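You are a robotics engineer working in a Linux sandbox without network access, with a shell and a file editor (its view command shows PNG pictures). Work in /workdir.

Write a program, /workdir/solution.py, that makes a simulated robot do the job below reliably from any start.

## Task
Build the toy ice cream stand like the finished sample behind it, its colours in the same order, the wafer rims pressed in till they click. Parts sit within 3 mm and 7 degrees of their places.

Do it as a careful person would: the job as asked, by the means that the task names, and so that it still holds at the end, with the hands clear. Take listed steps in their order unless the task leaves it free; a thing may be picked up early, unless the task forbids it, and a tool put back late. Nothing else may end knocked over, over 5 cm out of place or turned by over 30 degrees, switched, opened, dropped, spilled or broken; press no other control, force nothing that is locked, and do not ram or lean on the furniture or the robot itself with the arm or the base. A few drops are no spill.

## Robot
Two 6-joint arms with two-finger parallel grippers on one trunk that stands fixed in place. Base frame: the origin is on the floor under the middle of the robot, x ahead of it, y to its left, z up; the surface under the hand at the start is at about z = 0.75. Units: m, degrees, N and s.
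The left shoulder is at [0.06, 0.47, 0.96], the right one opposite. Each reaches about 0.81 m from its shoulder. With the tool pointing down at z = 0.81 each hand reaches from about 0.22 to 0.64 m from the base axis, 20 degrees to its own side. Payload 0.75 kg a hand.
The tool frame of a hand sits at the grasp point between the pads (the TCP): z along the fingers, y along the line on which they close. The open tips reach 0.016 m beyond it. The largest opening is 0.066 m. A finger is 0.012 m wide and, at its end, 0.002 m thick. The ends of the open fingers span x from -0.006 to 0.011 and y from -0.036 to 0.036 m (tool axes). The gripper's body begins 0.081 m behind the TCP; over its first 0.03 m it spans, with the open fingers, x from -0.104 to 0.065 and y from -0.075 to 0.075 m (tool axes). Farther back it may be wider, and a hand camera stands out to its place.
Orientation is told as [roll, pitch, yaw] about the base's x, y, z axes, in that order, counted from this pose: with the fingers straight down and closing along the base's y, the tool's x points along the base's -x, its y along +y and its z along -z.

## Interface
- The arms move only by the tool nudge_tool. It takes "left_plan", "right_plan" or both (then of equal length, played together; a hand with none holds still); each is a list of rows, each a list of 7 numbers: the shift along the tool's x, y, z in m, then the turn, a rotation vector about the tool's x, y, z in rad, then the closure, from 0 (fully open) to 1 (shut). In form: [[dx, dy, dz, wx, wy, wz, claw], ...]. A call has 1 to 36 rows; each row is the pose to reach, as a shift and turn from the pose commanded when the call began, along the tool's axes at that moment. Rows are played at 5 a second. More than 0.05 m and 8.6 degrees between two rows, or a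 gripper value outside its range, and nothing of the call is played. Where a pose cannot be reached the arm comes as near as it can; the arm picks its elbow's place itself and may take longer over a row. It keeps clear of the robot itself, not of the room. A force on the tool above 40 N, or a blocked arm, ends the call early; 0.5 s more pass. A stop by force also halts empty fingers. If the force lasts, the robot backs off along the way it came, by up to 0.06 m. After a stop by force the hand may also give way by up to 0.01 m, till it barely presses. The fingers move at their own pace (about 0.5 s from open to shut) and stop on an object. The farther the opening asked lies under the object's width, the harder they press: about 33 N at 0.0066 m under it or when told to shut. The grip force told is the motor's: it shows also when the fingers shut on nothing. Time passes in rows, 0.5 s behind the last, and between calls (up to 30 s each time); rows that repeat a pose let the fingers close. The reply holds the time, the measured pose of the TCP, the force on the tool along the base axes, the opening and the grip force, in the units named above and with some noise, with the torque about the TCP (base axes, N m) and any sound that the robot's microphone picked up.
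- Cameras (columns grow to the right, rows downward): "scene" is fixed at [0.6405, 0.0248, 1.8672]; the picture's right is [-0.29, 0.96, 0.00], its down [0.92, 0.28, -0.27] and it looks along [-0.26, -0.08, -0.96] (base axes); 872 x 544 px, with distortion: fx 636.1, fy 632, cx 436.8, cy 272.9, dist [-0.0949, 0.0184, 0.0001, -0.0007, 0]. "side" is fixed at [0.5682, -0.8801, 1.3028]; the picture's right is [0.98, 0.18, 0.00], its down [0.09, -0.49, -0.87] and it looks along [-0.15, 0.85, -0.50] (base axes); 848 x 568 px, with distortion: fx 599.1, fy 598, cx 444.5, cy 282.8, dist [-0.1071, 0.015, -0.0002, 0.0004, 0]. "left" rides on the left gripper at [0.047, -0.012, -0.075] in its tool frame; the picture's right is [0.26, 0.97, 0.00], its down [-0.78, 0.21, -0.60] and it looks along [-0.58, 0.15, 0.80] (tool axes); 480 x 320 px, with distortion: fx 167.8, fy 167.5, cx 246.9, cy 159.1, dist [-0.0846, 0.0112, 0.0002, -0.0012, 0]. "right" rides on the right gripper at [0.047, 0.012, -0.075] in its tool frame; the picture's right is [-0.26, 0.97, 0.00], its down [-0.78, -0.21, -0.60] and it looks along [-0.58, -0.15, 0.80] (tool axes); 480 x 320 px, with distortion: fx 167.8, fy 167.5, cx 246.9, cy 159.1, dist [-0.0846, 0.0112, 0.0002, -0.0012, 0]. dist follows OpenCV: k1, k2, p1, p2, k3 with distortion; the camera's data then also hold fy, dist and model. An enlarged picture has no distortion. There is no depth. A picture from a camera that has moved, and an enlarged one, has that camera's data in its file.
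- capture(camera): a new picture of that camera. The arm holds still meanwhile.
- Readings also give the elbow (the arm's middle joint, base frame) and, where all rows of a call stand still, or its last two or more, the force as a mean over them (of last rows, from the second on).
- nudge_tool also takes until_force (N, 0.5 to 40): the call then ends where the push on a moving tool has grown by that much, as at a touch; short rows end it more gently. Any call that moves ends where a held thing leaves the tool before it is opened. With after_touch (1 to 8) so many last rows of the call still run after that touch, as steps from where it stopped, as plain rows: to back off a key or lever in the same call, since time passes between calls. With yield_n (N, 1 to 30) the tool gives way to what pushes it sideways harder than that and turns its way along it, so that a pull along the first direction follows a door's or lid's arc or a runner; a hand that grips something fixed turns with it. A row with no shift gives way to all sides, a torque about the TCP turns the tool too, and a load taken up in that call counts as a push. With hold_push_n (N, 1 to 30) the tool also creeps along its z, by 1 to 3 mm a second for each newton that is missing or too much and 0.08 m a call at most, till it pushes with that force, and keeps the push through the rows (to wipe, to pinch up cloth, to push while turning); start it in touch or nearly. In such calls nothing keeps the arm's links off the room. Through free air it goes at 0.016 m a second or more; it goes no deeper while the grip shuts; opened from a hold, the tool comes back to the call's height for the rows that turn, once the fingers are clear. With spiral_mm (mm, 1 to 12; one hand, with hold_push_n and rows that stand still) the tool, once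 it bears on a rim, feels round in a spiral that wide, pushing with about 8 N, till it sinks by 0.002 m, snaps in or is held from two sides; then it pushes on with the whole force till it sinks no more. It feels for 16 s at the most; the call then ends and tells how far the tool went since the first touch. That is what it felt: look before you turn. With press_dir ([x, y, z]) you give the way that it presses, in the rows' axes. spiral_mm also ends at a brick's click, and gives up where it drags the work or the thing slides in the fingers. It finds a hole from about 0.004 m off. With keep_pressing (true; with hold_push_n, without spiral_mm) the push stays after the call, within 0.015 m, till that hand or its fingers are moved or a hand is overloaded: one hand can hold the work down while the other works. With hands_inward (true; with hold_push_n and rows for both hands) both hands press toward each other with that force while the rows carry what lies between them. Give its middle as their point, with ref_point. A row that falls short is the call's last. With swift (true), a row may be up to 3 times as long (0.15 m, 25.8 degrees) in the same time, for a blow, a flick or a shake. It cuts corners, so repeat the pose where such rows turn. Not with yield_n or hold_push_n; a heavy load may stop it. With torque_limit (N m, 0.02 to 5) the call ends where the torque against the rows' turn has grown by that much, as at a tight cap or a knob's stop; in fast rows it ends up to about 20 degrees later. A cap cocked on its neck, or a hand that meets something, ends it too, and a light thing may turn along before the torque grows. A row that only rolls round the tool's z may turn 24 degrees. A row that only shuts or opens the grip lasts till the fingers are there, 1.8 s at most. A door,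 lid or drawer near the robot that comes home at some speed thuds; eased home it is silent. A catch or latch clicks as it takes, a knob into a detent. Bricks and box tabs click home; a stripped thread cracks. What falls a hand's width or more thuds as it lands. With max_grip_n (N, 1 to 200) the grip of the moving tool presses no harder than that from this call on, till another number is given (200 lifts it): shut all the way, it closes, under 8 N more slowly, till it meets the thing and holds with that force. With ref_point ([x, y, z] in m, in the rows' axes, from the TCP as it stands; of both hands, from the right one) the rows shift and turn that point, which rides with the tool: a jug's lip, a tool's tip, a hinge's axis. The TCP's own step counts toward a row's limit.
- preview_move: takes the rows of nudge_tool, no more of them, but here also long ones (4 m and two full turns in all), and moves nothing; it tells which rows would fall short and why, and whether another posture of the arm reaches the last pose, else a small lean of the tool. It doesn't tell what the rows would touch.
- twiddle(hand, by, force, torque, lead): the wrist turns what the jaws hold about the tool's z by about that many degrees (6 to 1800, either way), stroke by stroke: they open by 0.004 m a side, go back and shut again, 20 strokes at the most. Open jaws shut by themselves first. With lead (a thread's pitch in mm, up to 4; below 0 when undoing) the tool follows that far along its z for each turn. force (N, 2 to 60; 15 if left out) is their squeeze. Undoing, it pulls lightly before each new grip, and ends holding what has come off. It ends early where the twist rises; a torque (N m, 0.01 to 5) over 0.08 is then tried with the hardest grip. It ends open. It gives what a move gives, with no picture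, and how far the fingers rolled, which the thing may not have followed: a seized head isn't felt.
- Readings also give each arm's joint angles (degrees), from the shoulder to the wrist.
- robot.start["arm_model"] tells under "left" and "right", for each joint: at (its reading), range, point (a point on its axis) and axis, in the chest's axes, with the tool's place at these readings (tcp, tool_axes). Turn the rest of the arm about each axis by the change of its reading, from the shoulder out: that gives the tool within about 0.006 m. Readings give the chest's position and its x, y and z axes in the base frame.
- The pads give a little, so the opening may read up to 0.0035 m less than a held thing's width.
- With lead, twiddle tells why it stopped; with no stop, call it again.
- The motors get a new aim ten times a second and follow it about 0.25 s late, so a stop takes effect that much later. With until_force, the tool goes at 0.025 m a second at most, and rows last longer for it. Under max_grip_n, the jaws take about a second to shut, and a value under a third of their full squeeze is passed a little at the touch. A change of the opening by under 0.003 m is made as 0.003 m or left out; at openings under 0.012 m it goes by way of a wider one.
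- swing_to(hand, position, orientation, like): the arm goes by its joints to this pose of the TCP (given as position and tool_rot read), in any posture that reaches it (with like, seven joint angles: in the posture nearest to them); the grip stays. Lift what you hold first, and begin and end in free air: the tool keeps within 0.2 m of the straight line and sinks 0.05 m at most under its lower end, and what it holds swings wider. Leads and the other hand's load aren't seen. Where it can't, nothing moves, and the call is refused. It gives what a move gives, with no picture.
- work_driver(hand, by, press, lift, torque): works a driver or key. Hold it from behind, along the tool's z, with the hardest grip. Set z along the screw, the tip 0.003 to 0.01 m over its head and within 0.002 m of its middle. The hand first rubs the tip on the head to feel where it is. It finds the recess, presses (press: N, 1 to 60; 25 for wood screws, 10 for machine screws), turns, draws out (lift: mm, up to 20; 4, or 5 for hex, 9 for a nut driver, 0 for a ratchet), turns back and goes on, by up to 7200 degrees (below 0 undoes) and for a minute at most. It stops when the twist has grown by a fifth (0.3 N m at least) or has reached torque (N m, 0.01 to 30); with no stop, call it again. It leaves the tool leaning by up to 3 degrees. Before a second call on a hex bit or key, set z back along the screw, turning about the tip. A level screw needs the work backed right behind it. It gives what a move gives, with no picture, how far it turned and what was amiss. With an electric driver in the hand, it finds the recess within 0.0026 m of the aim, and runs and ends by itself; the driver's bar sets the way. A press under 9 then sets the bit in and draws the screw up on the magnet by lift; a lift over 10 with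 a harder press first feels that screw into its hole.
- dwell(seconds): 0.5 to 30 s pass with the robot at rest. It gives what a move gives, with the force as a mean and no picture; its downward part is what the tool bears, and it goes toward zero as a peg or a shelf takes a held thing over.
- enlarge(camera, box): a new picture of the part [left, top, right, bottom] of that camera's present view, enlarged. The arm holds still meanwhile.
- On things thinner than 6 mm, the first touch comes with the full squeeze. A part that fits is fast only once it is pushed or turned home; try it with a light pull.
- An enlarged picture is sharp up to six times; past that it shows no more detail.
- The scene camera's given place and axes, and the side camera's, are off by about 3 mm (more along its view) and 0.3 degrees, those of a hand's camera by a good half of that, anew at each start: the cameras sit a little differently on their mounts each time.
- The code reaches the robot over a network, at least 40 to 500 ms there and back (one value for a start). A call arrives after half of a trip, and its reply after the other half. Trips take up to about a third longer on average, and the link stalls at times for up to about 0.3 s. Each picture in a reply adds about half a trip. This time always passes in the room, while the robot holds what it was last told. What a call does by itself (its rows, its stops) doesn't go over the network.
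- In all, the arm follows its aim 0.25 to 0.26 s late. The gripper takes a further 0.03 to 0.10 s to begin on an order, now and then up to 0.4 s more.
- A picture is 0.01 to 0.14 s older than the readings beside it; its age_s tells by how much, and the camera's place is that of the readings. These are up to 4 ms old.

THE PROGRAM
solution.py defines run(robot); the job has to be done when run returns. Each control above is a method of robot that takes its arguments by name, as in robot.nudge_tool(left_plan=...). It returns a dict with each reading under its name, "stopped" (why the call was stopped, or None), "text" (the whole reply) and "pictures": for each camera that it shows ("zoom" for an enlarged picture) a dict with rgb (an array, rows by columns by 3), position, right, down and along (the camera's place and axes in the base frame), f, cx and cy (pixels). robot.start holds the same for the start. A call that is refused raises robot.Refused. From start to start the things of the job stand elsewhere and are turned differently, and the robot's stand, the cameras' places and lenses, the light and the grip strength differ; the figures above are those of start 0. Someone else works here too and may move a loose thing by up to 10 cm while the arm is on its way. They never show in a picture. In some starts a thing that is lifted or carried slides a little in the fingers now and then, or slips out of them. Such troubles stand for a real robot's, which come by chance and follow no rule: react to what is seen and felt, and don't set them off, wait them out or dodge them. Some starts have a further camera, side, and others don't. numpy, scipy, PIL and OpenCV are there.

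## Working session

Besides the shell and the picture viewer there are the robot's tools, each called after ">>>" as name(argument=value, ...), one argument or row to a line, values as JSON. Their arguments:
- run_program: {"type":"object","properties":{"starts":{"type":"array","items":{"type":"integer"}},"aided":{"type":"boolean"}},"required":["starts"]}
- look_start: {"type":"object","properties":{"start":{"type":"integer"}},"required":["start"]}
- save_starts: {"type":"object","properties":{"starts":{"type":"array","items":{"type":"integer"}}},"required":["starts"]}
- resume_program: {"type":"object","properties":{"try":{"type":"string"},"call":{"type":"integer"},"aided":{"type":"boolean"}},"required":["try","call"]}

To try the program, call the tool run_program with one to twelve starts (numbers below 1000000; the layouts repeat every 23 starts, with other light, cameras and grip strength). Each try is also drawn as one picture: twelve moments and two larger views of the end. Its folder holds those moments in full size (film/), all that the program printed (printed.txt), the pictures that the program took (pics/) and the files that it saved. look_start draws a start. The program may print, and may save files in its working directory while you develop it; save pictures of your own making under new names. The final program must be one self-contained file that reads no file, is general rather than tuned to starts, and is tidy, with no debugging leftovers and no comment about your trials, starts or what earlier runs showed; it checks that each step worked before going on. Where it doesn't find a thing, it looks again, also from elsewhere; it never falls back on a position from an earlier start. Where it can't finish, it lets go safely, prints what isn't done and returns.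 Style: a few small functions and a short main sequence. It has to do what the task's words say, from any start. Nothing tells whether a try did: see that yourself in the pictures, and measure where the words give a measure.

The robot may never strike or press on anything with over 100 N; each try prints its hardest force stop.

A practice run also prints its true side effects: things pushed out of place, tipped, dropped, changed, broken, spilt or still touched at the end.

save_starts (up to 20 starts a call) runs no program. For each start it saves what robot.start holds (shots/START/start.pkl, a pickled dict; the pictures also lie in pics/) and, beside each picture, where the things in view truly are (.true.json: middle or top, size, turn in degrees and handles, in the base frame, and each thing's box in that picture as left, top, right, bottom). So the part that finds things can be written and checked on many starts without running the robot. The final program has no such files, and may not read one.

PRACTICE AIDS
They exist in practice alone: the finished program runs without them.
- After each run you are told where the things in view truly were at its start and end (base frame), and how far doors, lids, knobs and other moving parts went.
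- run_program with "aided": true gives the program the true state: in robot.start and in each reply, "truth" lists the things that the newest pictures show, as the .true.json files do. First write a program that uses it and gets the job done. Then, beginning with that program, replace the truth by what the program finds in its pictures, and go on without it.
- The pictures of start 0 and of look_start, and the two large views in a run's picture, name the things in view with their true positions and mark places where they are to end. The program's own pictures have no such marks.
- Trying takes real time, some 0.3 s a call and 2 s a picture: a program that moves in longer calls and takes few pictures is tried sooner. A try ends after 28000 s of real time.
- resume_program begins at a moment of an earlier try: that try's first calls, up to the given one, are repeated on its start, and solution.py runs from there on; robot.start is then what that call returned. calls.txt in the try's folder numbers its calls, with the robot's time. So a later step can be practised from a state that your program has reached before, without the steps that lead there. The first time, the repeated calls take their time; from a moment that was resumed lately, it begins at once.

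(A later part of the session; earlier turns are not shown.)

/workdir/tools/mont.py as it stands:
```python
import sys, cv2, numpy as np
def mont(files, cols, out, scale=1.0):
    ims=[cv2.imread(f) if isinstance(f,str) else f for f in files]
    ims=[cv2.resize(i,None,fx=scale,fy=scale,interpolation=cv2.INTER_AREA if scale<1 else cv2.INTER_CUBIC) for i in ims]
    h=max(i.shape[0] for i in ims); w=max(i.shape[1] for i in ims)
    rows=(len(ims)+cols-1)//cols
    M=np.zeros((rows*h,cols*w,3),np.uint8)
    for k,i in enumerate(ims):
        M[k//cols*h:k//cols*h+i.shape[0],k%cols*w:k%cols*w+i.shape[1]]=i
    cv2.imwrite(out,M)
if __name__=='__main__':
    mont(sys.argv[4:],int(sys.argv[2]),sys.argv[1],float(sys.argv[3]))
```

```bash
cd /workdir && cat src/p8_*.py dev/hooks.py
```

```text
# ---------------------------------------------------------------- picking and placing

ENTRY = {'pillar': 16 * MM, 'deck': 16 * MM, 'cone': 20 * MM, 'rim': 14 * MM, 'scoop': 18 * MM}
SOCKET_DEPTH, RIM_TOP, PRESS_GAP = 12 * MM, 17 * MM, 30


def refit(world, guide, views, how_far, riders=()):
    """Corrects the pose of things that stand together from these views, if the first of them shows them."""
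    found, _ = fitted(guide, views, how_far, world.things(*guide))
    if fitted(found, views[:1], how_far / 100, world.things(*guide), (1.5,))[1] < .35:
        return False
    motion = found[0].T @ inv(guide[0].T)
    for thing in {*guide, *riders}:
        thing.T = motion @ thing.T
    return True


def refit_support(world, support, view):
    if support is not world.base:
        return refit(world, [support], [view], leeway(support))
    top = [thing for thing in world.stand if thing.kind not in ('base', 'pillar')]
    return refit(world, top or world.stand, [view], leeway(world.base), world.stand)


def in_hand(world, arm):
    """Checks that the part is still held, and corrects its pose in the tool's frame.  Returns the view past it."""
    if not arm.holding:
        raise Failed(f'the {arm.load.kind} is not in the fingers')
    view, how_far = arm.look(world.things()), np.array([3 * MM, .5 * MM, 3 * MM, 1.5 * DEG, 5 * DEG, 1.5 * DEG])
    (found,), share = fitted([arm.carried], [view], how_far, world.things(), axes=arm.T[:3, :3])
    if share < .6:
        slid = rough_align([arm.carried], view, pose(arm.T[:3, :3], arm.carried.middle), how_far * 2.5, world.things())
        again = fitted([found.at(slid @ arm.carried.T)], [view], how_far, world.things(), axes=arm.T[:3, :3])
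        (found,), share = again if again[1] > share + .1 else ([found], share)
    if share < .3:
        raise Failed(f'the {found.kind} does not sit in the fingers as it should')
    arm.load.T = inv(arm.T) @ found.T
    view.blind |= cv2.dilate(view.paint(found.shape.solids, found.T), np.ones((5, 5)))
    return view


def pick(world, thing, arm, grip, T):
    """Takes the part with the tool at T, or as far from T as the part turns out to be from where it seemed."""
    G, views = inv(thing.T) @ T, [world.camera.zoom(world.view, thing.middle, thing.shape.radius + .03)]
    arm.grip(grip.opening * MM)
    world.travel(arm, arm.joints(T @ shift(z=-BACK_OFF)))
    for distance in (BACK_OFF, .024):
        arm.settle(thing.T @ G @ shift(z=-distance), 3 * MM)
        views.insert(0, arm.look(world.things()))
        if not refit(world, [thing], views, leeway(thing)):
            world.loose.remove(thing)
            raise Failed(f'the {thing.kind} is not where it was')
    if world.take_on(thing):
        return let_go(arm)
    arm.move(thing.T @ G @ shift(z=-3 * MM), .005)
    arm.settle(thing.T @ G, 1.5 * MM, tries=5)
    arm.grip(0)
    if not -7 * MM < arm.gap - grip.width < 5 * MM:
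        arm.grip(grip.opening * MM)
        raise Failed(f'the fingers did not get the {thing.kind}')
    world.loose.remove(thing)
    off = untwist(inv(arm.T) @ thing.T @ G) * [1, 0, 1, 0, 1, 0]
    arm.load, arm.hold = thing.at(twist(off) @ inv(G)), grip
    arm.move(above(arm.T, LIFT[thing.kind]), .006)
    in_hand(world, arm)


def bring(world, arm, places):
    """Carries the held part to above the best of the places.  Returns that place, or None if it reaches none."""
    place = best_release(arm, places, world.room())
    if place:
        hover = above(place.T, LIFT[arm.load.kind]) @ inv(arm.load.T)
        world.travel(arm, arm.joints(hover))
        arm.settle(hover, 3 * MM)
    return place


def sight(world, arm, support):
    """Looks at the held part and at what it is to go on; from aside, if the part itself hides that."""
    hover, view = arm.T, in_hand(world, arm)
    if support is None or refit_support(world, support, view):
        return
    world.travel(arm, arm.joints(shift(-.07, 0, .02) @ hover))
    if not refit_support(world, support, in_hand(world, arm)):
        raise Failed(f'the {support.kind} is not where it was')
    world.travel(arm, arm.joints(hover))


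def lower(arm, T):
    """Sets the held part down at T, with a light push."""
    tool, foot = T @ inv(arm.load.T), arm.load.T[:3, 3]
    arm.line_up(above(tool, ENTRY[arm.load.kind]), foot)
    arm.slide(above(tool, -1 * MM), -1.5 * UP, foot)


def step_in(arm, T, attempt):
    """Works the held pillar into its socket: tilted, its low side first, along the line in which the arm is stiff."""
    def tool(side, ahead, up, tilt):
        edge = above(T, SOCKET_DEPTH + up * MM) @ side @ shift(y=(12 + ahead) * MM)
        return edge @ pose(rx(-tilt * DEG)) @ shift(y=-12 * MM) @ inv(side) @ inv(arm.load.T)

    outward, foot = unit((T[:3, 3] - arm.shoulder) * [1, 1, 0]), arm.load.T[:3, 3]
    sides = sorted(sides_of('pillar'), key=lambda side: -abs((T @ side)[:3, 1] @ outward + .05))
    sides = [side for side in sides if in_range(arm.joints(tool(side, -5, 8, 12)))][:2]
    if not sides:
        return lower(arm, T)
    side = sides[attempt % len(sides)]
    arm.line_up(tool(side, -5, 4, 12), foot)
    for ahead, up, tilt, push in ((-5, -2.5, 12, 1.5), (1.5, -3, 12, 1.5), (.5, -6, 4, 3)):
        arm.slide(tool(side, ahead, up, tilt), -push * UP, foot)
    if arm.carried.T[2, 3] < T[2, 3] + SOCKET_DEPTH - 1 * MM:
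        arm.slide(tool(side, 0, -13, 0), -3 * UP, foot)


def seat(world, arm, place):
    """Brings the held part into the place and checks that it sits there."""
    kind, support = arm.load.kind, place.support
    for attempt in range(6):
        turned = bring(world, arm, [place])
        if not turned:
            raise Failed(f'the {kind} cannot be put in its place the way it is held')
        before = arm.load.T
        sight(world, arm, support)
        if apart(before, arm.load.T)[1] > 8 * DEG:
            continue
        if support is world.base and kind == 'pillar':
            step_in(arm, turned.T, attempt)
        else:
            lower(arm, turned.T)
        view = in_hand(world, arm)
        if support:
            refit_support(world, support, view)
        if arm.carried.sits_at(turned.T, 5 * MM if support else .02, 4.5 * MM if support else .01):
            return
        arm.slide(above(arm.T, 1 * MM))
        arm.move(above(arm.T, LIFT[kind]), .006)
    raise Failed(f'the {kind} does not go in')


def let_go(arm):
    """Opens the fingers and draws the hand back."""
    if arm.strain.any():
        arm.slide(arm.T)
    if arm.load:
        arm.grip(arm.hold.opening * MM)
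    arm.load = None
    way = arm.joints(between(arm.T, arm.T @ shift(z=-BACK_OFF), .008))
    arm.follow(way[in_range(way)])


def put(world, arm, place):
    """Sets the held part in the place, draws the hand back and looks where the part has come to rest."""
    seat(world, arm, place)
    thing = arm.carried
    let_go(arm)
    world.loose.append(thing)
    view = arm.look(world.things())
    seen = refit(world, [thing], [view], spread(2, 2, 3, 3))
    if place.support is world.base:
        refit_support(world, world.base, view)
        if not (seen and world.take_on(thing)):
            raise Failed(f'the {thing.kind} does not sit in its place')


def press_home(world, slot):
    """Presses a rim into its cone with the fingertips till it clicks."""
    top, room, options = above(world.place('rim', slot).T, RIM_TOP), world.room(world.built['rim', slot]), []
    for arm, lean in itertools.product(world.arms, np.arange(-50, 51, 10) * DEG):
        tip = np.array([PAD_X - np.sign(lean) * 8 * MM, 0, TIP])
        tools = top @ sides_of('scoop') @ pose(ry(lean) @ DOWN) @ shift(*-tip)
        cost, best = cheapest(arm, tools, 'rim', PRESS_GAP, room)
        options += [(cost + norm(arm.T[:3, 3] - top[:3, 3]) * 3, arm, inv(top) @ tools[best], tip)] if cost < np.inf else []
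    if not options:
        raise Failed('no hand reaches the rim to press it')
    _, arm, G, tip = min(options, key=lambda option: option[0])
    for other in world.arms:
        if other is not arm:
            world.park(other)
    arm.grip(PRESS_GAP * MM)
    world.travel(arm, arm.joints(above(top, LIFT['rim']) @ G))
    if not refit_support(world, world.base, arm.look(world.things())):
        raise Failed('the stand is not where it was')
    T, heard = above(world.place('rim', slot).T, RIM_TOP) @ G, ''
    arm.line_up(above(T, 7 * MM), tip)
    for force in (3, 10, 15, 20, 25, 30, 0):
        if not heard or not force:
            arm.slide(T, -force * UP, tip)
            heard += ''.join(word for word in ('snap', 'click') if word in str(arm.reply.get('heard')))
    arm.move(above(T, LIFT['rim']), .006)
    world.presses[slot] += 1
    if not heard:
        raise Failed('the rim did not click')
    world.clicked.add(slot)


def free_hand(world, arm):
    """After a mishap: sets down on the table what the hand still holds, and draws the hand back."""
    if arm.holding:
        arm.slide(above(arm.T, 1 * MM))
        thing = arm.carried
        for turns in (None, rz(np.arange(0, 360, 60) * DEG) @ thing.T[:3, :3]):
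            place = bring(world, arm, world.free_spots(thing, turns))
            if place:
                lower(arm, place.T)
                break
    if arm.load or not world.parked(arm):
        let_go(arm)


# ---------------------------------------------------------------- the job

def lies_over(thing, other):
    """Whether the other would meet the thing if it were lifted."""
    lifted = above(other.T, np.array([.006, .02, .035]))
    return thing.middle[2] > other.middle[2] and Room([thing]).clearance(other.shape.solids, lifted).min() < -2 * MM


def walled_in(world, thing):
    """Whether the stand will be in the way when the part's turn comes."""
    stand = world.finished(before=thing.kind)
    if Room(stand).clearance(thing.shape.solids, above(thing.T, np.array([0, .02, .035]))).min() < 6 * MM:
        return True
    room = Room(world.sample + [world.base] + stand)
    return norm(thing.middle - world.base.middle) < .25 and easiest_pick(world.arms, thing, room) > 14


def set_aside(world, thing, doubt):
    """The move that takes a part to a station from which it can go on well."""
    goals = [world.place(thing.kind, slot) for slot in world.slots_for(thing)]
    return route(world.arms, thing, goals, world.stations(thing), world.room(thing), doubt, direct=False)[1]


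def build_on(world, parts, slots, doubt):
    """The hardest move of the best way to share these parts out among the slots."""
    routes = {}
    for thing in parts:
        for slot in set(slots) & set(world.slots_for(thing)):
            plan = functools.partial(route, world.arms, thing, [world.place(thing.kind, slot)], room=world.room(thing), doubt=doubt)
            routes[thing, slot] = plan([])
            if routes[thing, slot][0] > 2.5 * MOVE_COST:
                routes[thing, slot] = plan(world.stations(thing))
    costs = np.array([[min(routes.get((thing, slot), [np.inf])[0], 999) for slot in slots] for thing in parts])
    chosen = [routes[parts[i], slots[j]] for i, j in zip(*linear_sum_assignment(costs)) if costs[i, j] < 999]
    return max(chosen, key=lambda r: r[0], default=(0, None))[1]


def moves(world, doubt):
    """Moves that would get on with the job, or None where there is no way; the most pressing first."""
    parts = [t for t in world.loose if t.kind in GRIPS]
    for kind, slots in world.open_places():
        due = [t for t in parts if t.kind == kind]
        for thing in parts:
            if thing not in due and (any(lies_over(thing, t) for t in due) or walled_in(world, thing)):
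                yield set_aside(world, thing, doubt)
        free = [t for t in due if not any(lies_over(other, t) for other in parts)]
        if free:
            yield build_on(world, free, slots, doubt)
            for thing in parts:
                if thing not in due and any(Room([t]).clearance(thing.shape.solids, thing.T[None]) < FAR for t in free):
                    yield set_aside(world, thing, doubt)


def build(world):
    mishaps, stuck = 0, False
    for _ in range(50):
        try:
            for arm in world.arms:
                free_hand(world, arm)
            world.survey(look_around=stuck)
            if not world.open_places() or mishaps > 12:
                break
            if not world.to_press():
                move = next(filter(None, moves(world, mishaps)), None)
                if stuck and not move:
                    break
                stuck = not move
                if move:
                    thing, arm, grip, T, place = move
                    pick(world, thing, arm, grip, T)
                    if arm.load:
                        put(world, arm, place)
            for slot in world.to_press():
                press_home(world, slot)
            for arm in world.arms:
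                world.park(arm)
        except Failed as trouble:
            print('Trying again:', trouble)
            mishaps += 1


def run(robot):
    world = World(robot)
    world.begin()
    build(world)
    print('Not done:', world.open_places())


# ======== development hooks
import pickle,time,traceback,sys,io,glob
np.set_printoptions(precision=1,suppress=True,linewidth=200)
KINDS={'stand base':'base','cone deck':'deck','stand pillar':'pillar','wafer cone':'cone','wafer rim':'rim','ice cream scoop':'scoop'}
class Spy:
    def __init__(s,r): s.r=r; s.start=r.start; s.Refused=r.Refused; s.n=0; s.truth=[]; s.verbose=False; s.clock=0
    def __getattr__(s,name):
        def f(**k):
            s.n+=1; out=getattr(s.r,name)(**k); s.truth=out.get('truth') or s.truth; s.clock=out.get('clock',s.clock)
            if name in('nudge_tool','dwell'):
                t=[l for l in out['text'].split('\n') if l.strip() and 'allow a turn' not in l and not l.startswith(('left_','right_','clock','chest'))]
                extra={a:b for a,b in k.items() if not a.endswith('_plan')}
                txt=' | '.join(t)
                if out['stopped'] or txt or s.verbose: print(f'      #{s.n}',extra,out['stopped'],txt[:400])
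            return out
        return f
def _draw(view,things,name):
    im=(255*(np.clip(view.rgb[...,::-1],0,255)/255)**.8).astype(np.uint8); k=2 if view.size[0]<600 else 1
    im=cv2.resize(im,None,fx=k,fy=k,interpolation=cv2.INTER_CUBIC)
    for t in things:
        l=Outline(t,view,[o for o in things if o is not t])
        for p,r in zip((l.pixels+.5)*k-.5,l.border): cv2.circle(im,tuple(int(x) for x in np.round(p*16)),12,(0,255,255) if r else (255,255,0),-1,cv2.LINE_AA,4)
    cv2.putText(im,name,(5,22),0,.8,(0,0,255),2)
    cv2.imwrite(f'd{SPY.n:04d}_{name}.jpg',im)
class _P(pickle.Pickler):
    def persistent_id(s,o):
        if o is SPY: return ('spy',)
        if isinstance(o,type) and globals().get(o.__name__) is o: return ('cls',o.__name__)
        if isinstance(o,Shape): return ('shape',[k for k in SHAPES if SHAPES[k] is o][0])
class _U(pickle.Unpickler):
    def persistent_load(s,p): return SPY if p[0]=='spy' else globals()[p[1]] if p[0]=='cls' else SHAPES[p[1]]
View.__getstate__=lambda s:{**s.__dict__,'memory':{},'rgb':s.rgb.astype(np.uint8)}
def _vs(s,d): s.__dict__.update(d); s.rgb=s.rgb.astype(np.float32)
View.__setstate__=_vs
def save_state(tag,*a):
    with open(f'{tag}{SPY.n:04d}.pkl','wb') as f: _P(f).dump((SPY.world,*a))
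def load_state(path):
    out=_U(open(path,'rb')).load(); SPY.world=out[0]; SPY.n=int(path[-8:-4]); return out
@(lambda g:setattr(World,'__init__',(lambda f:lambda s,r:(f(s,r),setattr(SPY,'world',s))[0])(World.__init__)))
def _(): pass
def _d(A,B,p=None):
    x=untwist(B@inv(A),A[:3,3] if p is None else p); return f'{x[:3]*1000}{x[3:]/DEG}'
def _wrap(name,owner=None):
    def deco(g):
        f=getattr(owner,name) if owner else globals()[name]
        h=lambda *a,**k: g(f,*a,**k)
        if owner: setattr(owner,name,h)
        else: globals()[name]=h
    return deco
@_wrap('refit')
def _(f,world,body,views,how_far,*a):
    T=body[0].T; ok=f(world,body,views,how_far,*a)
    _draw(views[0],world.things(),'refit_'+body[0].kind)
    print(f'   #{SPY.n} refit',body[0].kind,_d(T,body[0].T),'share %.2f'%fitted(body,views[:1],how_far/100,world.things(*body),(1.5,))[1],'' if ok else 'BAD')
    return ok
@_wrap('in_hand')
def _(f,world,arm):
    T=arm.load.T; view=None
    try: return f(world,arm)
    finally:
        if arm.holding:
            view=copy.copy(SPY.view); view.blind=SPY.blind; t=arm.carried; _draw(view,[t],'hand_'+t.kind)
            print(f'   #{SPY.n} in_hand gap %.1f/%.1f'%(arm.gap*1000,arm.hold.width*1000),_d(T,arm.load.T,np.array([0,0,.008])),'share %.2f'%fitted([t],[view],spread(.01,.01,.01,.01),world.things(),(1.5,))[1])
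@_wrap('look',Arm)
def _(f,arm,things):
    v=f(arm,things); SPY.view=v; SPY.blind=v.blind.copy(); return v
@_wrap('pick')
def _(f,world,thing,arm,grip,T):
    G=grip.G; lean=np.arctan2(-G[:2,2]@(rz(np.pi/2)@G[:3,1])[:2],-G[2,2])/DEG
    save_state('pick',thing,arm,grip,T)
    print(f'#{SPY.n} t={SPY.clock:.0f} cpu={time.process_time():.0f} PICK',thing.kind,thing.colour,thing.middle*1000,'tilt %.0f'%(tilt_of(thing.T)/DEG),arm.name,'w %.1f lean %.0f tool %.0f'%(grip.width*1000,lean,np.arccos(-T[2,2])/DEG),'q',arm.joints(T)/DEG)
    return f(world,thing,arm,grip,T)
@_wrap('put')
def _(f,world,arm,place):
    save_state('put',arm,place)
    print(f'#{SPY.n} PUT',place.support and place.support.kind,place.T[:3,3]*1000)
    return f(world,arm,place)
def _low(f,arm,*a):
    SPY.T=a[0]; print(f'   #{SPY.n} lower q',arm.q/DEG,'tool %.0f'%(np.arccos(-arm.T[2,2])/DEG))
    SPY.log=True
    try: return f(arm,*a)
    finally: SPY.log=None
for _n in('lower','step_in'): _wrap(_n)(_low)
@_wrap('press_home')
def _(f,world,slot):
    save_state('press',slot); print(f'#{SPY.n} PRESS',slot); SPY.log='press'; SPY.T=world.place('rim',slot).T
    try: return f(world,slot)
    finally: SPY.log=None
@_wrap('sits_at',Thing)
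def _(f,thing,T,*a):
    r=f(thing,T,*a)
    if apart(T,thing.T)[0]<.04: print('   sits_at',r,_d(T,thing.T,thing.middle))
    return r
@_wrap('play',Arm)
def _(f,arm,aims):
    try: return f(arm,aims)
    finally:
        if SPY.log=='press': print(f'      #{SPY.n} tip',(apply(arm.T,np.array([PAD_X,0,TIP]))-SPY.T[:3,3])*1000,'tool %.0f'%(np.arccos(-arm.T[2,2])/DEG),'F',np.array(arm.reply[arm.name+'_contact_force']))
        elif SPY.log: print(f'      #{SPY.n} at',_d(SPY.T,arm.carried.T),'F',np.array(arm.reply[arm.name+'_contact_force']))
@_wrap('survey',World)
def _(f,world,*a,**k):
    if not any(t.load for t in world.arms): save_state('survey')
    before=world.things(); f(world,*a,**k); _draw(world.view,world.things(),'survey')
    print(f'   #{SPY.n} survey new:',[(t.kind,(t.middle*1000).round().tolist(),round(tilt_of(t.T)/DEG)) for t in world.things() if t not in before],'missing',world.missing())
    print('      shares',*['%s%d:%.2f'%(k[:2],i,fitted([t],[world.view],spread(.5,.1,.01,1),world.things(t),(1.5,))[1]) for (k,i),t in world.built.items()])
    b=[t for t in SPY.truth if t['name']=='stand base']
    if b:
        B=pose(rz(b[0]['yaw']*DEG),[*b[0]['centre'][:2],TABLE]); out=[]
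        for t in SPY.truth:
            p=apply(inv(B),np.array(t['centre']))*1000
            if t['name'] in KINDS and abs(p[0])<130 and abs(p[1])<40 and t is not b[0]: out.append('%s(%.0f,%.0f,%.0f;%d,%d)'%(KINDS[t['name']][:2],*p,(t['yaw']-b[0]['yaw']+30)%60-30,t.get('tilt',0)))
        print('      TRUE base',b[0]['centre'],b[0]['yaw'],*out)
_run=run
def run(robot):
    global SPY
    SPY=Spy(robot); SPY.log=None; t0=time.process_time(); real,buf=sys.stdout,io.StringIO(); sys.stdout=buf
    try: globals().get('experiment',_run)(SPY)
    except Exception: print(traceback.format_exc()[-900:])
    finally: sys.stdout=real; open('log.txt','w').write(buf.getvalue())
    print(*[l[:150] for l in buf.getvalue().split('\n') if l.startswith(('Trying','Not done','  File','Trace')) or 'Error' in l][-8:],sep='\n')
    print('END calls',SPY.n,'clock',SPY.clock,'cpu %.0f'%(time.process_time()-t0))
```

```bash
cd /workdir && sed -n 1,110p runs/023_start0/log.txt | cut -c1-190
```

```text
   #64 survey new: [] missing []
      shares
      TRUE base [0.456, 0.017, 0.758] -91.0
#64 t=101 cpu=33 PICK pillar red [568.4 -42.7 790.6] tilt 0 left w 23.8 lean -40 tool 40 q [-47.2  65.7  38.6  11.4  37.8 164. ]
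   #71 refit pillar [0.1 0.3 0. ][-0.  -0.   0.1] share 1.00 
   #73 refit pillar [ 0.  -0.1  0.1][-0.  -0.   0.1] share 0.96 
   #79 in_hand gap 22.8/23.8 [ 0.1 -0.  -0.2][0.1 0.2 0. ] share 0.74
#79 PUT base [459.2 122.3 753.6]
   #85 in_hand gap 22.8/23.8 [1.  1.5 2.4][-3.8  7.6 -1.9] share 1.00
   #85 refit base [ 0.1 -0.5  0. ][ 0.   0.  -0.1] share 1.00 
   #88 in_hand gap 22.8/23.8 [0. 0. 0.][ 0.1  0.2 -0.2] share 1.00
   #88 refit base [ 0.3  0.  -0. ][-0.   0.   0.2] share 1.00 
   #88 lower q [-53.5  42.3  73.5  35.7  69.4  84.1] tool 32
      #89 at [ 1.6 -3.7 14.2][-10.   -5.4   0.2] F [ 4.3 -6.  -3. ]
      #90 at [ 1.7 -4.6 17.4][-10.5  -5.7  -0.1] F [ 3.1 -5.6 -3.1]
      #91 at [ 1.7 -4.8 13.8][-10.8  -5.9  -0.3] F [ 1.1 -1.4  1.7]
      #92 at [-0.1 -2.6 14.3][-11.2  -6.   -0.5] F [ 5.3 -7.5 -1.4]
      #93 at [ 0.5 -1.  12.1][-4.  -2.4 -0. ] F [-3.5  5.6  6.8]
   #94 in_hand gap 22.8/23.8 [ 0.1 -0.   0.1][ 0.2  0.4 -0. ] share 1.00
   #94 refit base [ 0.3  0.1 -0. ][-0.  0. -0.] share 1.00 
   sits_at False [-1.   1.8 11.8][-3.4 -2.6  0.3]
   #99 in_hand gap 22.8/23.8 [-0.2 -0.   0.1][ 0.1 -0.5 -0.1] share 1.00
   #99 refit base [-0.1 -0.1 -0. ][-0.   0.   0.1] share 1.00 
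   #99 lower q [-53.4  42.1  73.5  35.4  68.9  84.5] tool 32
      #100 at [-2.8  3.4 19.9][10.1  5.8 -0.2] F [-4.3  7.9  1. ]
      #101 at [-2.6  3.9 12.3][10.5  6.  -0.2] F [-4.   6.2  5.3]
      #102 at [ 2.1 -1.5 12.6][10.7  5.8  0.3] F [-2.3  4.3  3.5]
      #103 at [ 2.5 -1.7 11.3][ 3.4  1.8 -0.3] F [ 3.5 -5.4  5.3]
   #104 in_hand gap 22.8/23.8 [ 0.1 -0.   0. ][ 0.1  0.3 -0. ] share 1.00
   #104 refit base [-0.2  0.   0. ][ 0.  -0.  -0.2] share 0.95 
   sits_at False [ 4.8 -5.4 11.1][ 3.7  1.6 -0.1]
   #108 in_hand gap 22.8/23.8 [ 0.1 -0.   0.2][0.2 0.5 0.1] share 1.00
   #108 refit base [-0.1  0.  -0. ][-0.  0.  0.] share 1.00 
   #108 lower q [-53.4  42.4  73.5  35.4  69.   84.9] tool 32
      #109 at [ 1.7 -2.7 15.8][-10.3  -5.8   0.1] F [ 4.5 -5.2 -2.7]
      #110 at [ 2.3 -3.3 17.2][-10.4  -5.9   0.2] F [-0.4  0.3 -2.7]
      #111 at [ 1.9 -4.2 13.4][-11.  -6.   0.] F [ 0.4 -0.7  1.3]
      #112 at [ 0.2 -2.7 13.8][-11.2  -6.1  -0.1] F [ 5.  -6.5 -0.7]
      #113 at [ 0.9 -0.7 11.8][-4.1 -2.5  0.2] F [-4.   5.2  6.7]
   #114 in_hand gap 22.8/23.8 [-0.  -0.  -0.2][-0.1 -0.5 -0.1] share 1.00
   #114 refit base [ 0.2 -0.1 -0. ][-0.  0.  0.] share 1.00 
   sits_at False [-0.9  2.2 11.7][-4.2 -2.   0.4]
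   #119 in_hand gap 22.8/23.8 [-0.   0.   0.2][ 0.   0.1 -0.1] share 1.00
   #119 refit base [-0.3  0.1 -0. ][-0.  0. -0.] share 1.00 
   #119 lower q [-53.4  42.1  74.1  35.7  68.5  83.9] tool 32
      #120 at [-2.2  3.7 19.6][10.2  5.7  0.1] F [-4.7  7.5  0.9]
      #121 at [-2.1  4.8 11.8][10.7  5.8 -0.2] F [ 1.6 -2.2  5.2]
      #122 at [ 1.9 -0.7 12.4][10.8  5.9  0.1] F [-6.2  8.4  2.7]
      #123 at [ 2.8 -0.8 11. ][ 3.8  1.6 -0.1] F [ 3.  -5.   6.6]
   #124 in_hand gap 22.8/23.8 [ 0.1 -0.  -0.2][ 0.  -0.2 -0. ] share 1.00
   #124 refit base [ 0.3 -0.1 -0. ][-0.   0.   0.1] share 0.97 
   sits_at False [ 4.9 -4.8 10.8][ 3.7  1.8 -0.2]
   #128 in_hand gap 22.8/23.8 [0.  0.  0.1][0.1 0.2 0.1] share 1.00
   #128 refit base [ 0.1  0.  -0. ][-0.  0.  0.] share 1.00 
   #128 lower q [-53.5  42.4  73.9  35.6  69.   84.8] tool 32
      #129 at [ 0.5 -5.  18.3][-10.4  -5.7  -0.1] F [ 4.8 -6.1 -3. ]
      #130 at [ 0.9 -4.6 18. ][-10.6  -5.7  -0. ] F [ 0.8 -0.5 -1.7]
      #131 at [ 1.6 -5.2 19. ][-10.6  -5.9   0.1] F [-1.9  2.8 -0.1]
      #132 at [ 2.2 -5.1 19.6][-10.6  -6.   -0.1] F [ 0.  -2.8 -1.5]
      #133 at [ 2.1 -4.4 19.6][-10.4  -6.    0. ] F [ 0.3 -0.5 -1.5]
      #134 at [ 2.  -5.  14.1][-10.8  -6.1   0. ] F [ 0.4 -0.1  1.9]
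      #135 at [ 0.  -2.5 13.7][-11.   -6.1  -0.2] F [ 5.2 -7.  -1. ]
      #136 at [ 0.2 -0.5 12.2][-4.2 -2.4  0.4] F [-4.1  5.9  5.5]
   #137 in_hand gap 22.8/23.8 [ 0.1 -0.   0.1][0.1 0.5 0. ] share 1.00
   #137 refit base [-0.4  0.1  0. ][ 0.  -0.  -0.2] share 1.00 
   sits_at False [-1.   2.5 12. ][-3.7 -2.8  0.6]
Trying again: the pillar does not go in
   #143 lower q [-31.1  13.9 125.5 -45.2  47.7 -55.8] tool 32
      #144 at [-1.4  0.7 16.1][0.1 0.6 0.2] F [ 0.1 -0.2  1.9]
      #145 at [-0.5  0.2 15.5][0.1 0.2 0.1] F [ 2.7 -1.5 -2.4]
      #146 at [ 0.6 -0.5  0. ][-0.  -0.1 -0. ] F [0.6 0.2 5.1]
   #154 survey new: [('pillar', [301.0, 205.0, 790.0], 0)] missing []
      shares
      TRUE base [0.456, 0.017, 0.758] -91.0
#154 t=252 cpu=38 PICK pillar red [301.3 205.  789.6] tilt 0 left w 23.8 lean -10 tool 10 q [-53.1  21.3 114.9  12.8  49.5  59.2]
   #159 refit pillar [ 0. -0.  0.][-0.   0.   0.3] share 0.66 
   #161 refit pillar [ 0. -0.  0.][-0.  0. -0.] share 0.77 
   #166 in_hand gap 22.8/23.8 [-0.1 -0.  -1.3][-0.1 -0.5  0. ] share 0.91
#166 PUT base [459.4 121.9 753.6]
   #171 in_hand gap 22.8/23.8 [-0.1  0.1  0.5][0.  0.5 0. ] share 0.53
   #171 refit base [0.  0.3 0. ][-0.  -0.  -0.1] share 0.92 
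   #171 lower q [-43.9  49.5  54.3   8.3  84.9  46. ] tool 11
      #172 at [ 0.2 -1.9 11.7][-9.9 -5.   0.5] F [ 5.3 -5.7 -1.9]
      #173 at [ 2.2 -3.7 15.8][-10.2  -5.8  -0. ] F [ 5.9 -4.5 -2.8]
      #174 at [ 1.4 -5.4 17.8][-10.7  -5.7   0.1] F [ 3.2 -4.8 -2.4]
      #175 at [ 2.6 -5.6 18.1][-10.7  -5.9   0. ] F [ 3.4 -3.7 -2. ]
      #176 at [ 3.  -3.6 17.5][-10.4  -6.1  -0.2] F [ 5.8 -5.4 -2.2]
      #177 at [ 1.9 -3.8 13. ][-10.5  -6.   -0.1] F [-2.8  2.8  3.2]
      #178 at [-1.1  0.2 10.5][-10.5  -6.    0. ] F [ 6.  -7.  -1.5]
      #179 at [-1.6  0.6  6.7][-3.6 -2.   0.2] F [-5.1  5.4  0.8]
      #180 at [-1.4  0.7  1. ][-0.5 -0.1  0.2] F [-6.1  5.9  2.8]
   #181 in_hand gap 22.8/23.8 [ 1.3 -0.2 -1.4][-0.3  0.1 -0. ] share 0.61
   #181 refit base [-0.2  0.4  0. ][-0.  -0.   0.2] share 0.88 
   sits_at True [-0.2  1.7  2.4][-0.3 -0.4  0. ]
   #185 refit pillar [-0.9 -0.1  0.5][0.7 0.9 0. ] share 0.68 
   #185 refit base [-0.1 -0.2  0. ][-0.  0. -0.] share 0.88 
   sits_at False [ 0.4 -1.3  2.9][  -0.8    0.5 -179.9]
Trying again: the pillar does not sit in its place
   #188 survey new: [] missing []
      shares
      TRUE base [0.455, 0.018, 0.758] -91.0 pi(-107,0,44;0,0)
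#188 t=302 cpu=40 PICK pillar red [ 292.9 -257.2  790. ] tilt 0 right w 23.8 lean 20 tool 20 q [ 30.7  11.5 134.9  39.   32.7 -95.4]
   #192 refit pillar [0.2 0.3 0.1][ 0.  -0.   0.1] share 0.99 
   #194 refit pillar [0.1 0.1 0.2][ 0.  -0.  -0.1] share 0.95 
   #200 in_hand gap 22.8/23.8 [-0.3 -0.1 -0.8][ 0.  -0.2 -0.3] share 0.98
#200 PUT base [456.3 -93.6 753.7]
   #205 in_hand gap 22.8/23.8 [-0.  -0.   0.3][-0.2  0.3 -0.3] share 0.95
   #205 refit base [-0.7  1.3  0. ][-0.   0.   0.1] share 0.91 
   #205 lower q [ 37.5  38.1  76.6  20.4  55.9 -57.9] tool 20
      #206 at [-3.4 -4.9 16.5][-10.2   6.4  -0.2] F [-6.8 -6.3 -0.3]
```

```bash
cd /workdir && ls runs/023_start0 | head -50; ls dev; cat dev/x17.py 2>/dev/null | head -80; ls runs
```

```text
calls.txt
d0064_survey.jpg
d0071_refit_pillar.jpg
d0073_refit_pillar.jpg
d0079_hand_pillar.jpg
d0085_hand_pillar.jpg
d0085_refit_base.jpg
d0088_hand_pillar.jpg
d0088_refit_base.jpg
d0094_hand_pillar.jpg
d0094_refit_base.jpg
d0099_hand_pillar.jpg
d0099_refit_base.jpg
d0104_hand_pillar.jpg
d0104_refit_base.jpg
d0108_hand_pillar.jpg
d0108_refit_base.jpg
d0114_hand_pillar.jpg
d0114_refit_base.jpg
d0119_hand_pillar.jpg
d0119_refit_base.jpg
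d0124_hand_pillar.jpg
d0124_refit_base.jpg
d0128_hand_pillar.jpg
d0128_refit_base.jpg
d0137_hand_pillar.jpg
d0137_refit_base.jpg
d0154_survey.jpg
d0159_refit_pillar.jpg
d0161_refit_pillar.jpg
d0166_hand_pillar.jpg
d0171_hand_pillar.jpg
d0171_refit_base.jpg
d0181_hand_pillar.jpg
d0181_refit_base.jpg
d0185_refit_base.jpg
d0185_refit_pillar.jpg
d0188_survey.jpg
d0192_refit_pillar.jpg
d0194_refit_pillar.jpg
d0200_hand_pillar.jpg
d0205_hand_pillar.jpg
d0205_refit_base.jpg
d0215_hand_pillar.jpg
d0215_refit_base.jpg
d0219_refit_base.jpg
d0219_refit_pillar.jpg
d0221_survey.jpg
d0225_refit_pillar.jpg
d0227_refit_pillar.jpg
collect.py
hooks.py
jit.py
x1.py
x2.py
002_start1
004_start0
005_start0
005_start3
006_start8
006_start9
007_start0
007_start3
008_start23
008_start24
009_start23
010_start46
010_start47
010_start48
010_start49
010_start50
010_start51
010_start52
010_start53
010_start54
010_start55
010_start56
010_start57
011_start6
012_start6
013_start6
014_start6
015_start6
016_start6
017_start6
018_start6
019_start6
020_start6
021_start6
022_start0
022_start6
023_start0
023_start1
023_start2
023_start6
```

```bash
cd /workdir && python tools/dm.py 023_start0 2 0.9 d0079_hand d0085_hand d0094_hand d0094_refit; cat tools/dm.py
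```

```text
[]
import sys,glob,cv2; sys.path[:0]=['/workdir/tools']
from mont import mont
# dm.py RUNDIR cols scale pattern...
d=glob.glob('/workdir/runs/'+sys.argv[1]+'*')[0]
fs=[f for p in sys.argv[4:] for f in sorted(glob.glob(d+'/**/d'+p+'*.jpg',recursive=True))]
print([f.split('/')[-1][1:-4] for f in fs]); mont(fs,int(sys.argv[2]),'/workdir/v/a.png',float(sys.argv[3]))Traceback (most recent call last):
  File "/workdir/tools/dm.py", line 6, in <module>
    print([f.split('/')[-1][1:-4] for f in fs]); mont(fs,int(sys.argv[2]),'/workdir/v/a.png',float(sys.argv[3]))
                                                 ~~~~^^^^^^^^^^^^^^^^^^^^^^^^^^^^^^^^^^^^^^^^^^^^^^^^^^^^^^^^^^^
  File "/workdir/tools/mont.py", line 5, in mont
    h=max(i.shape[0] for i in ims); w=max(i.shape[1] for i in ims)
ValueError: max() iterable argument is empty
```

View /workdir/v/a.png

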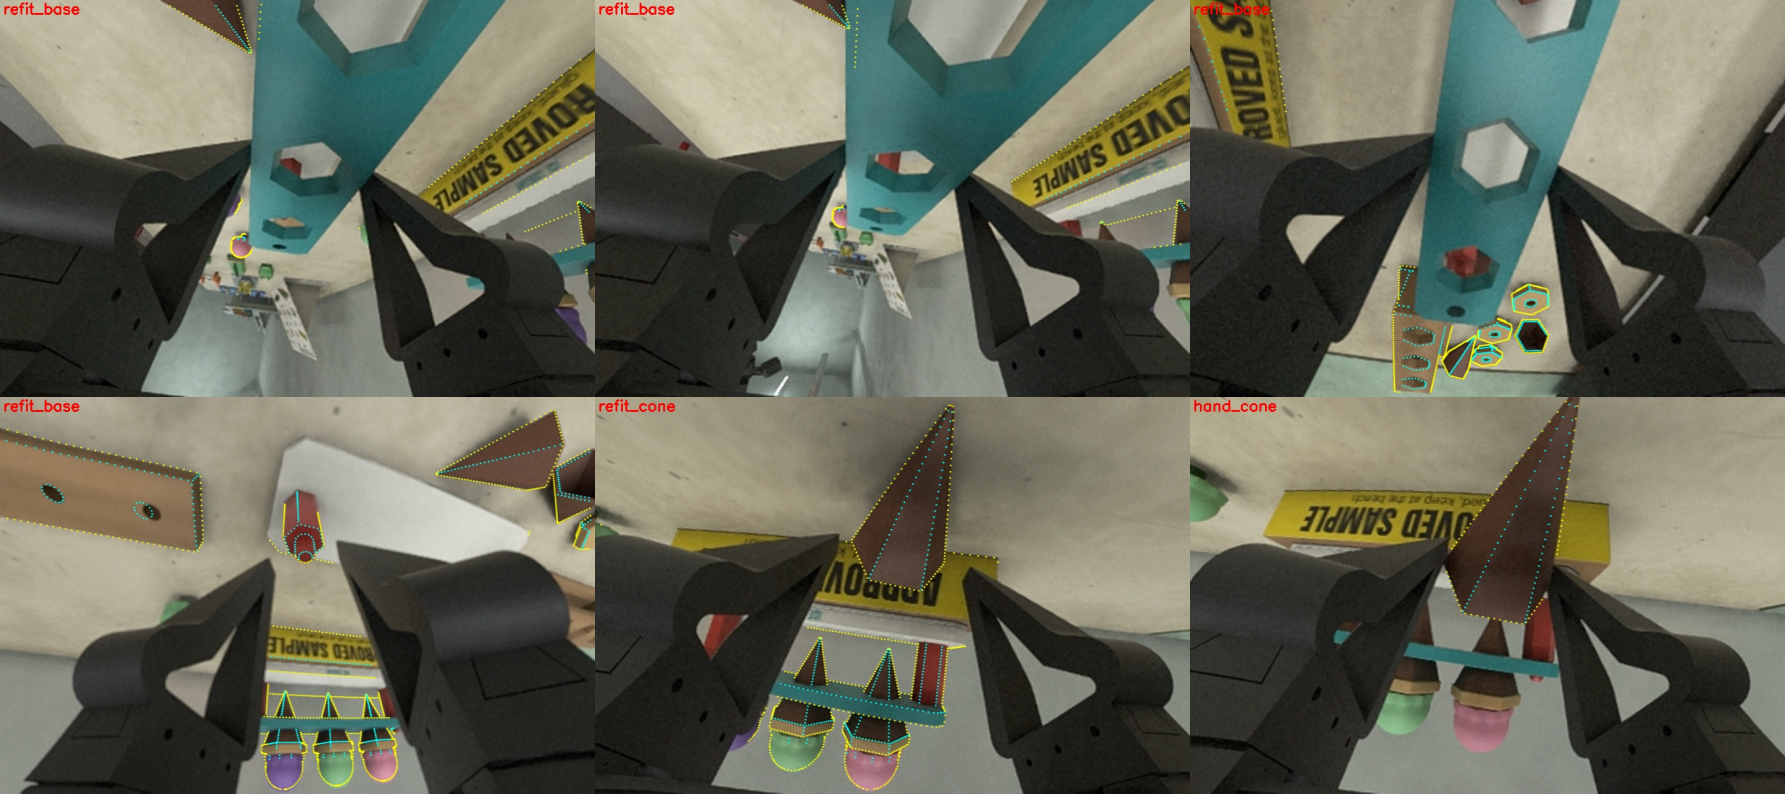

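```bash
cd /workdir && python tools/dm.py 023_start0 2 0.9 0079_hand 0085_hand 0094_hand 0094_refit
```

```text
['0079_hand_pillar', '0085_hand_pillar', '0094_hand_pillar', '0094_refit_base']
```

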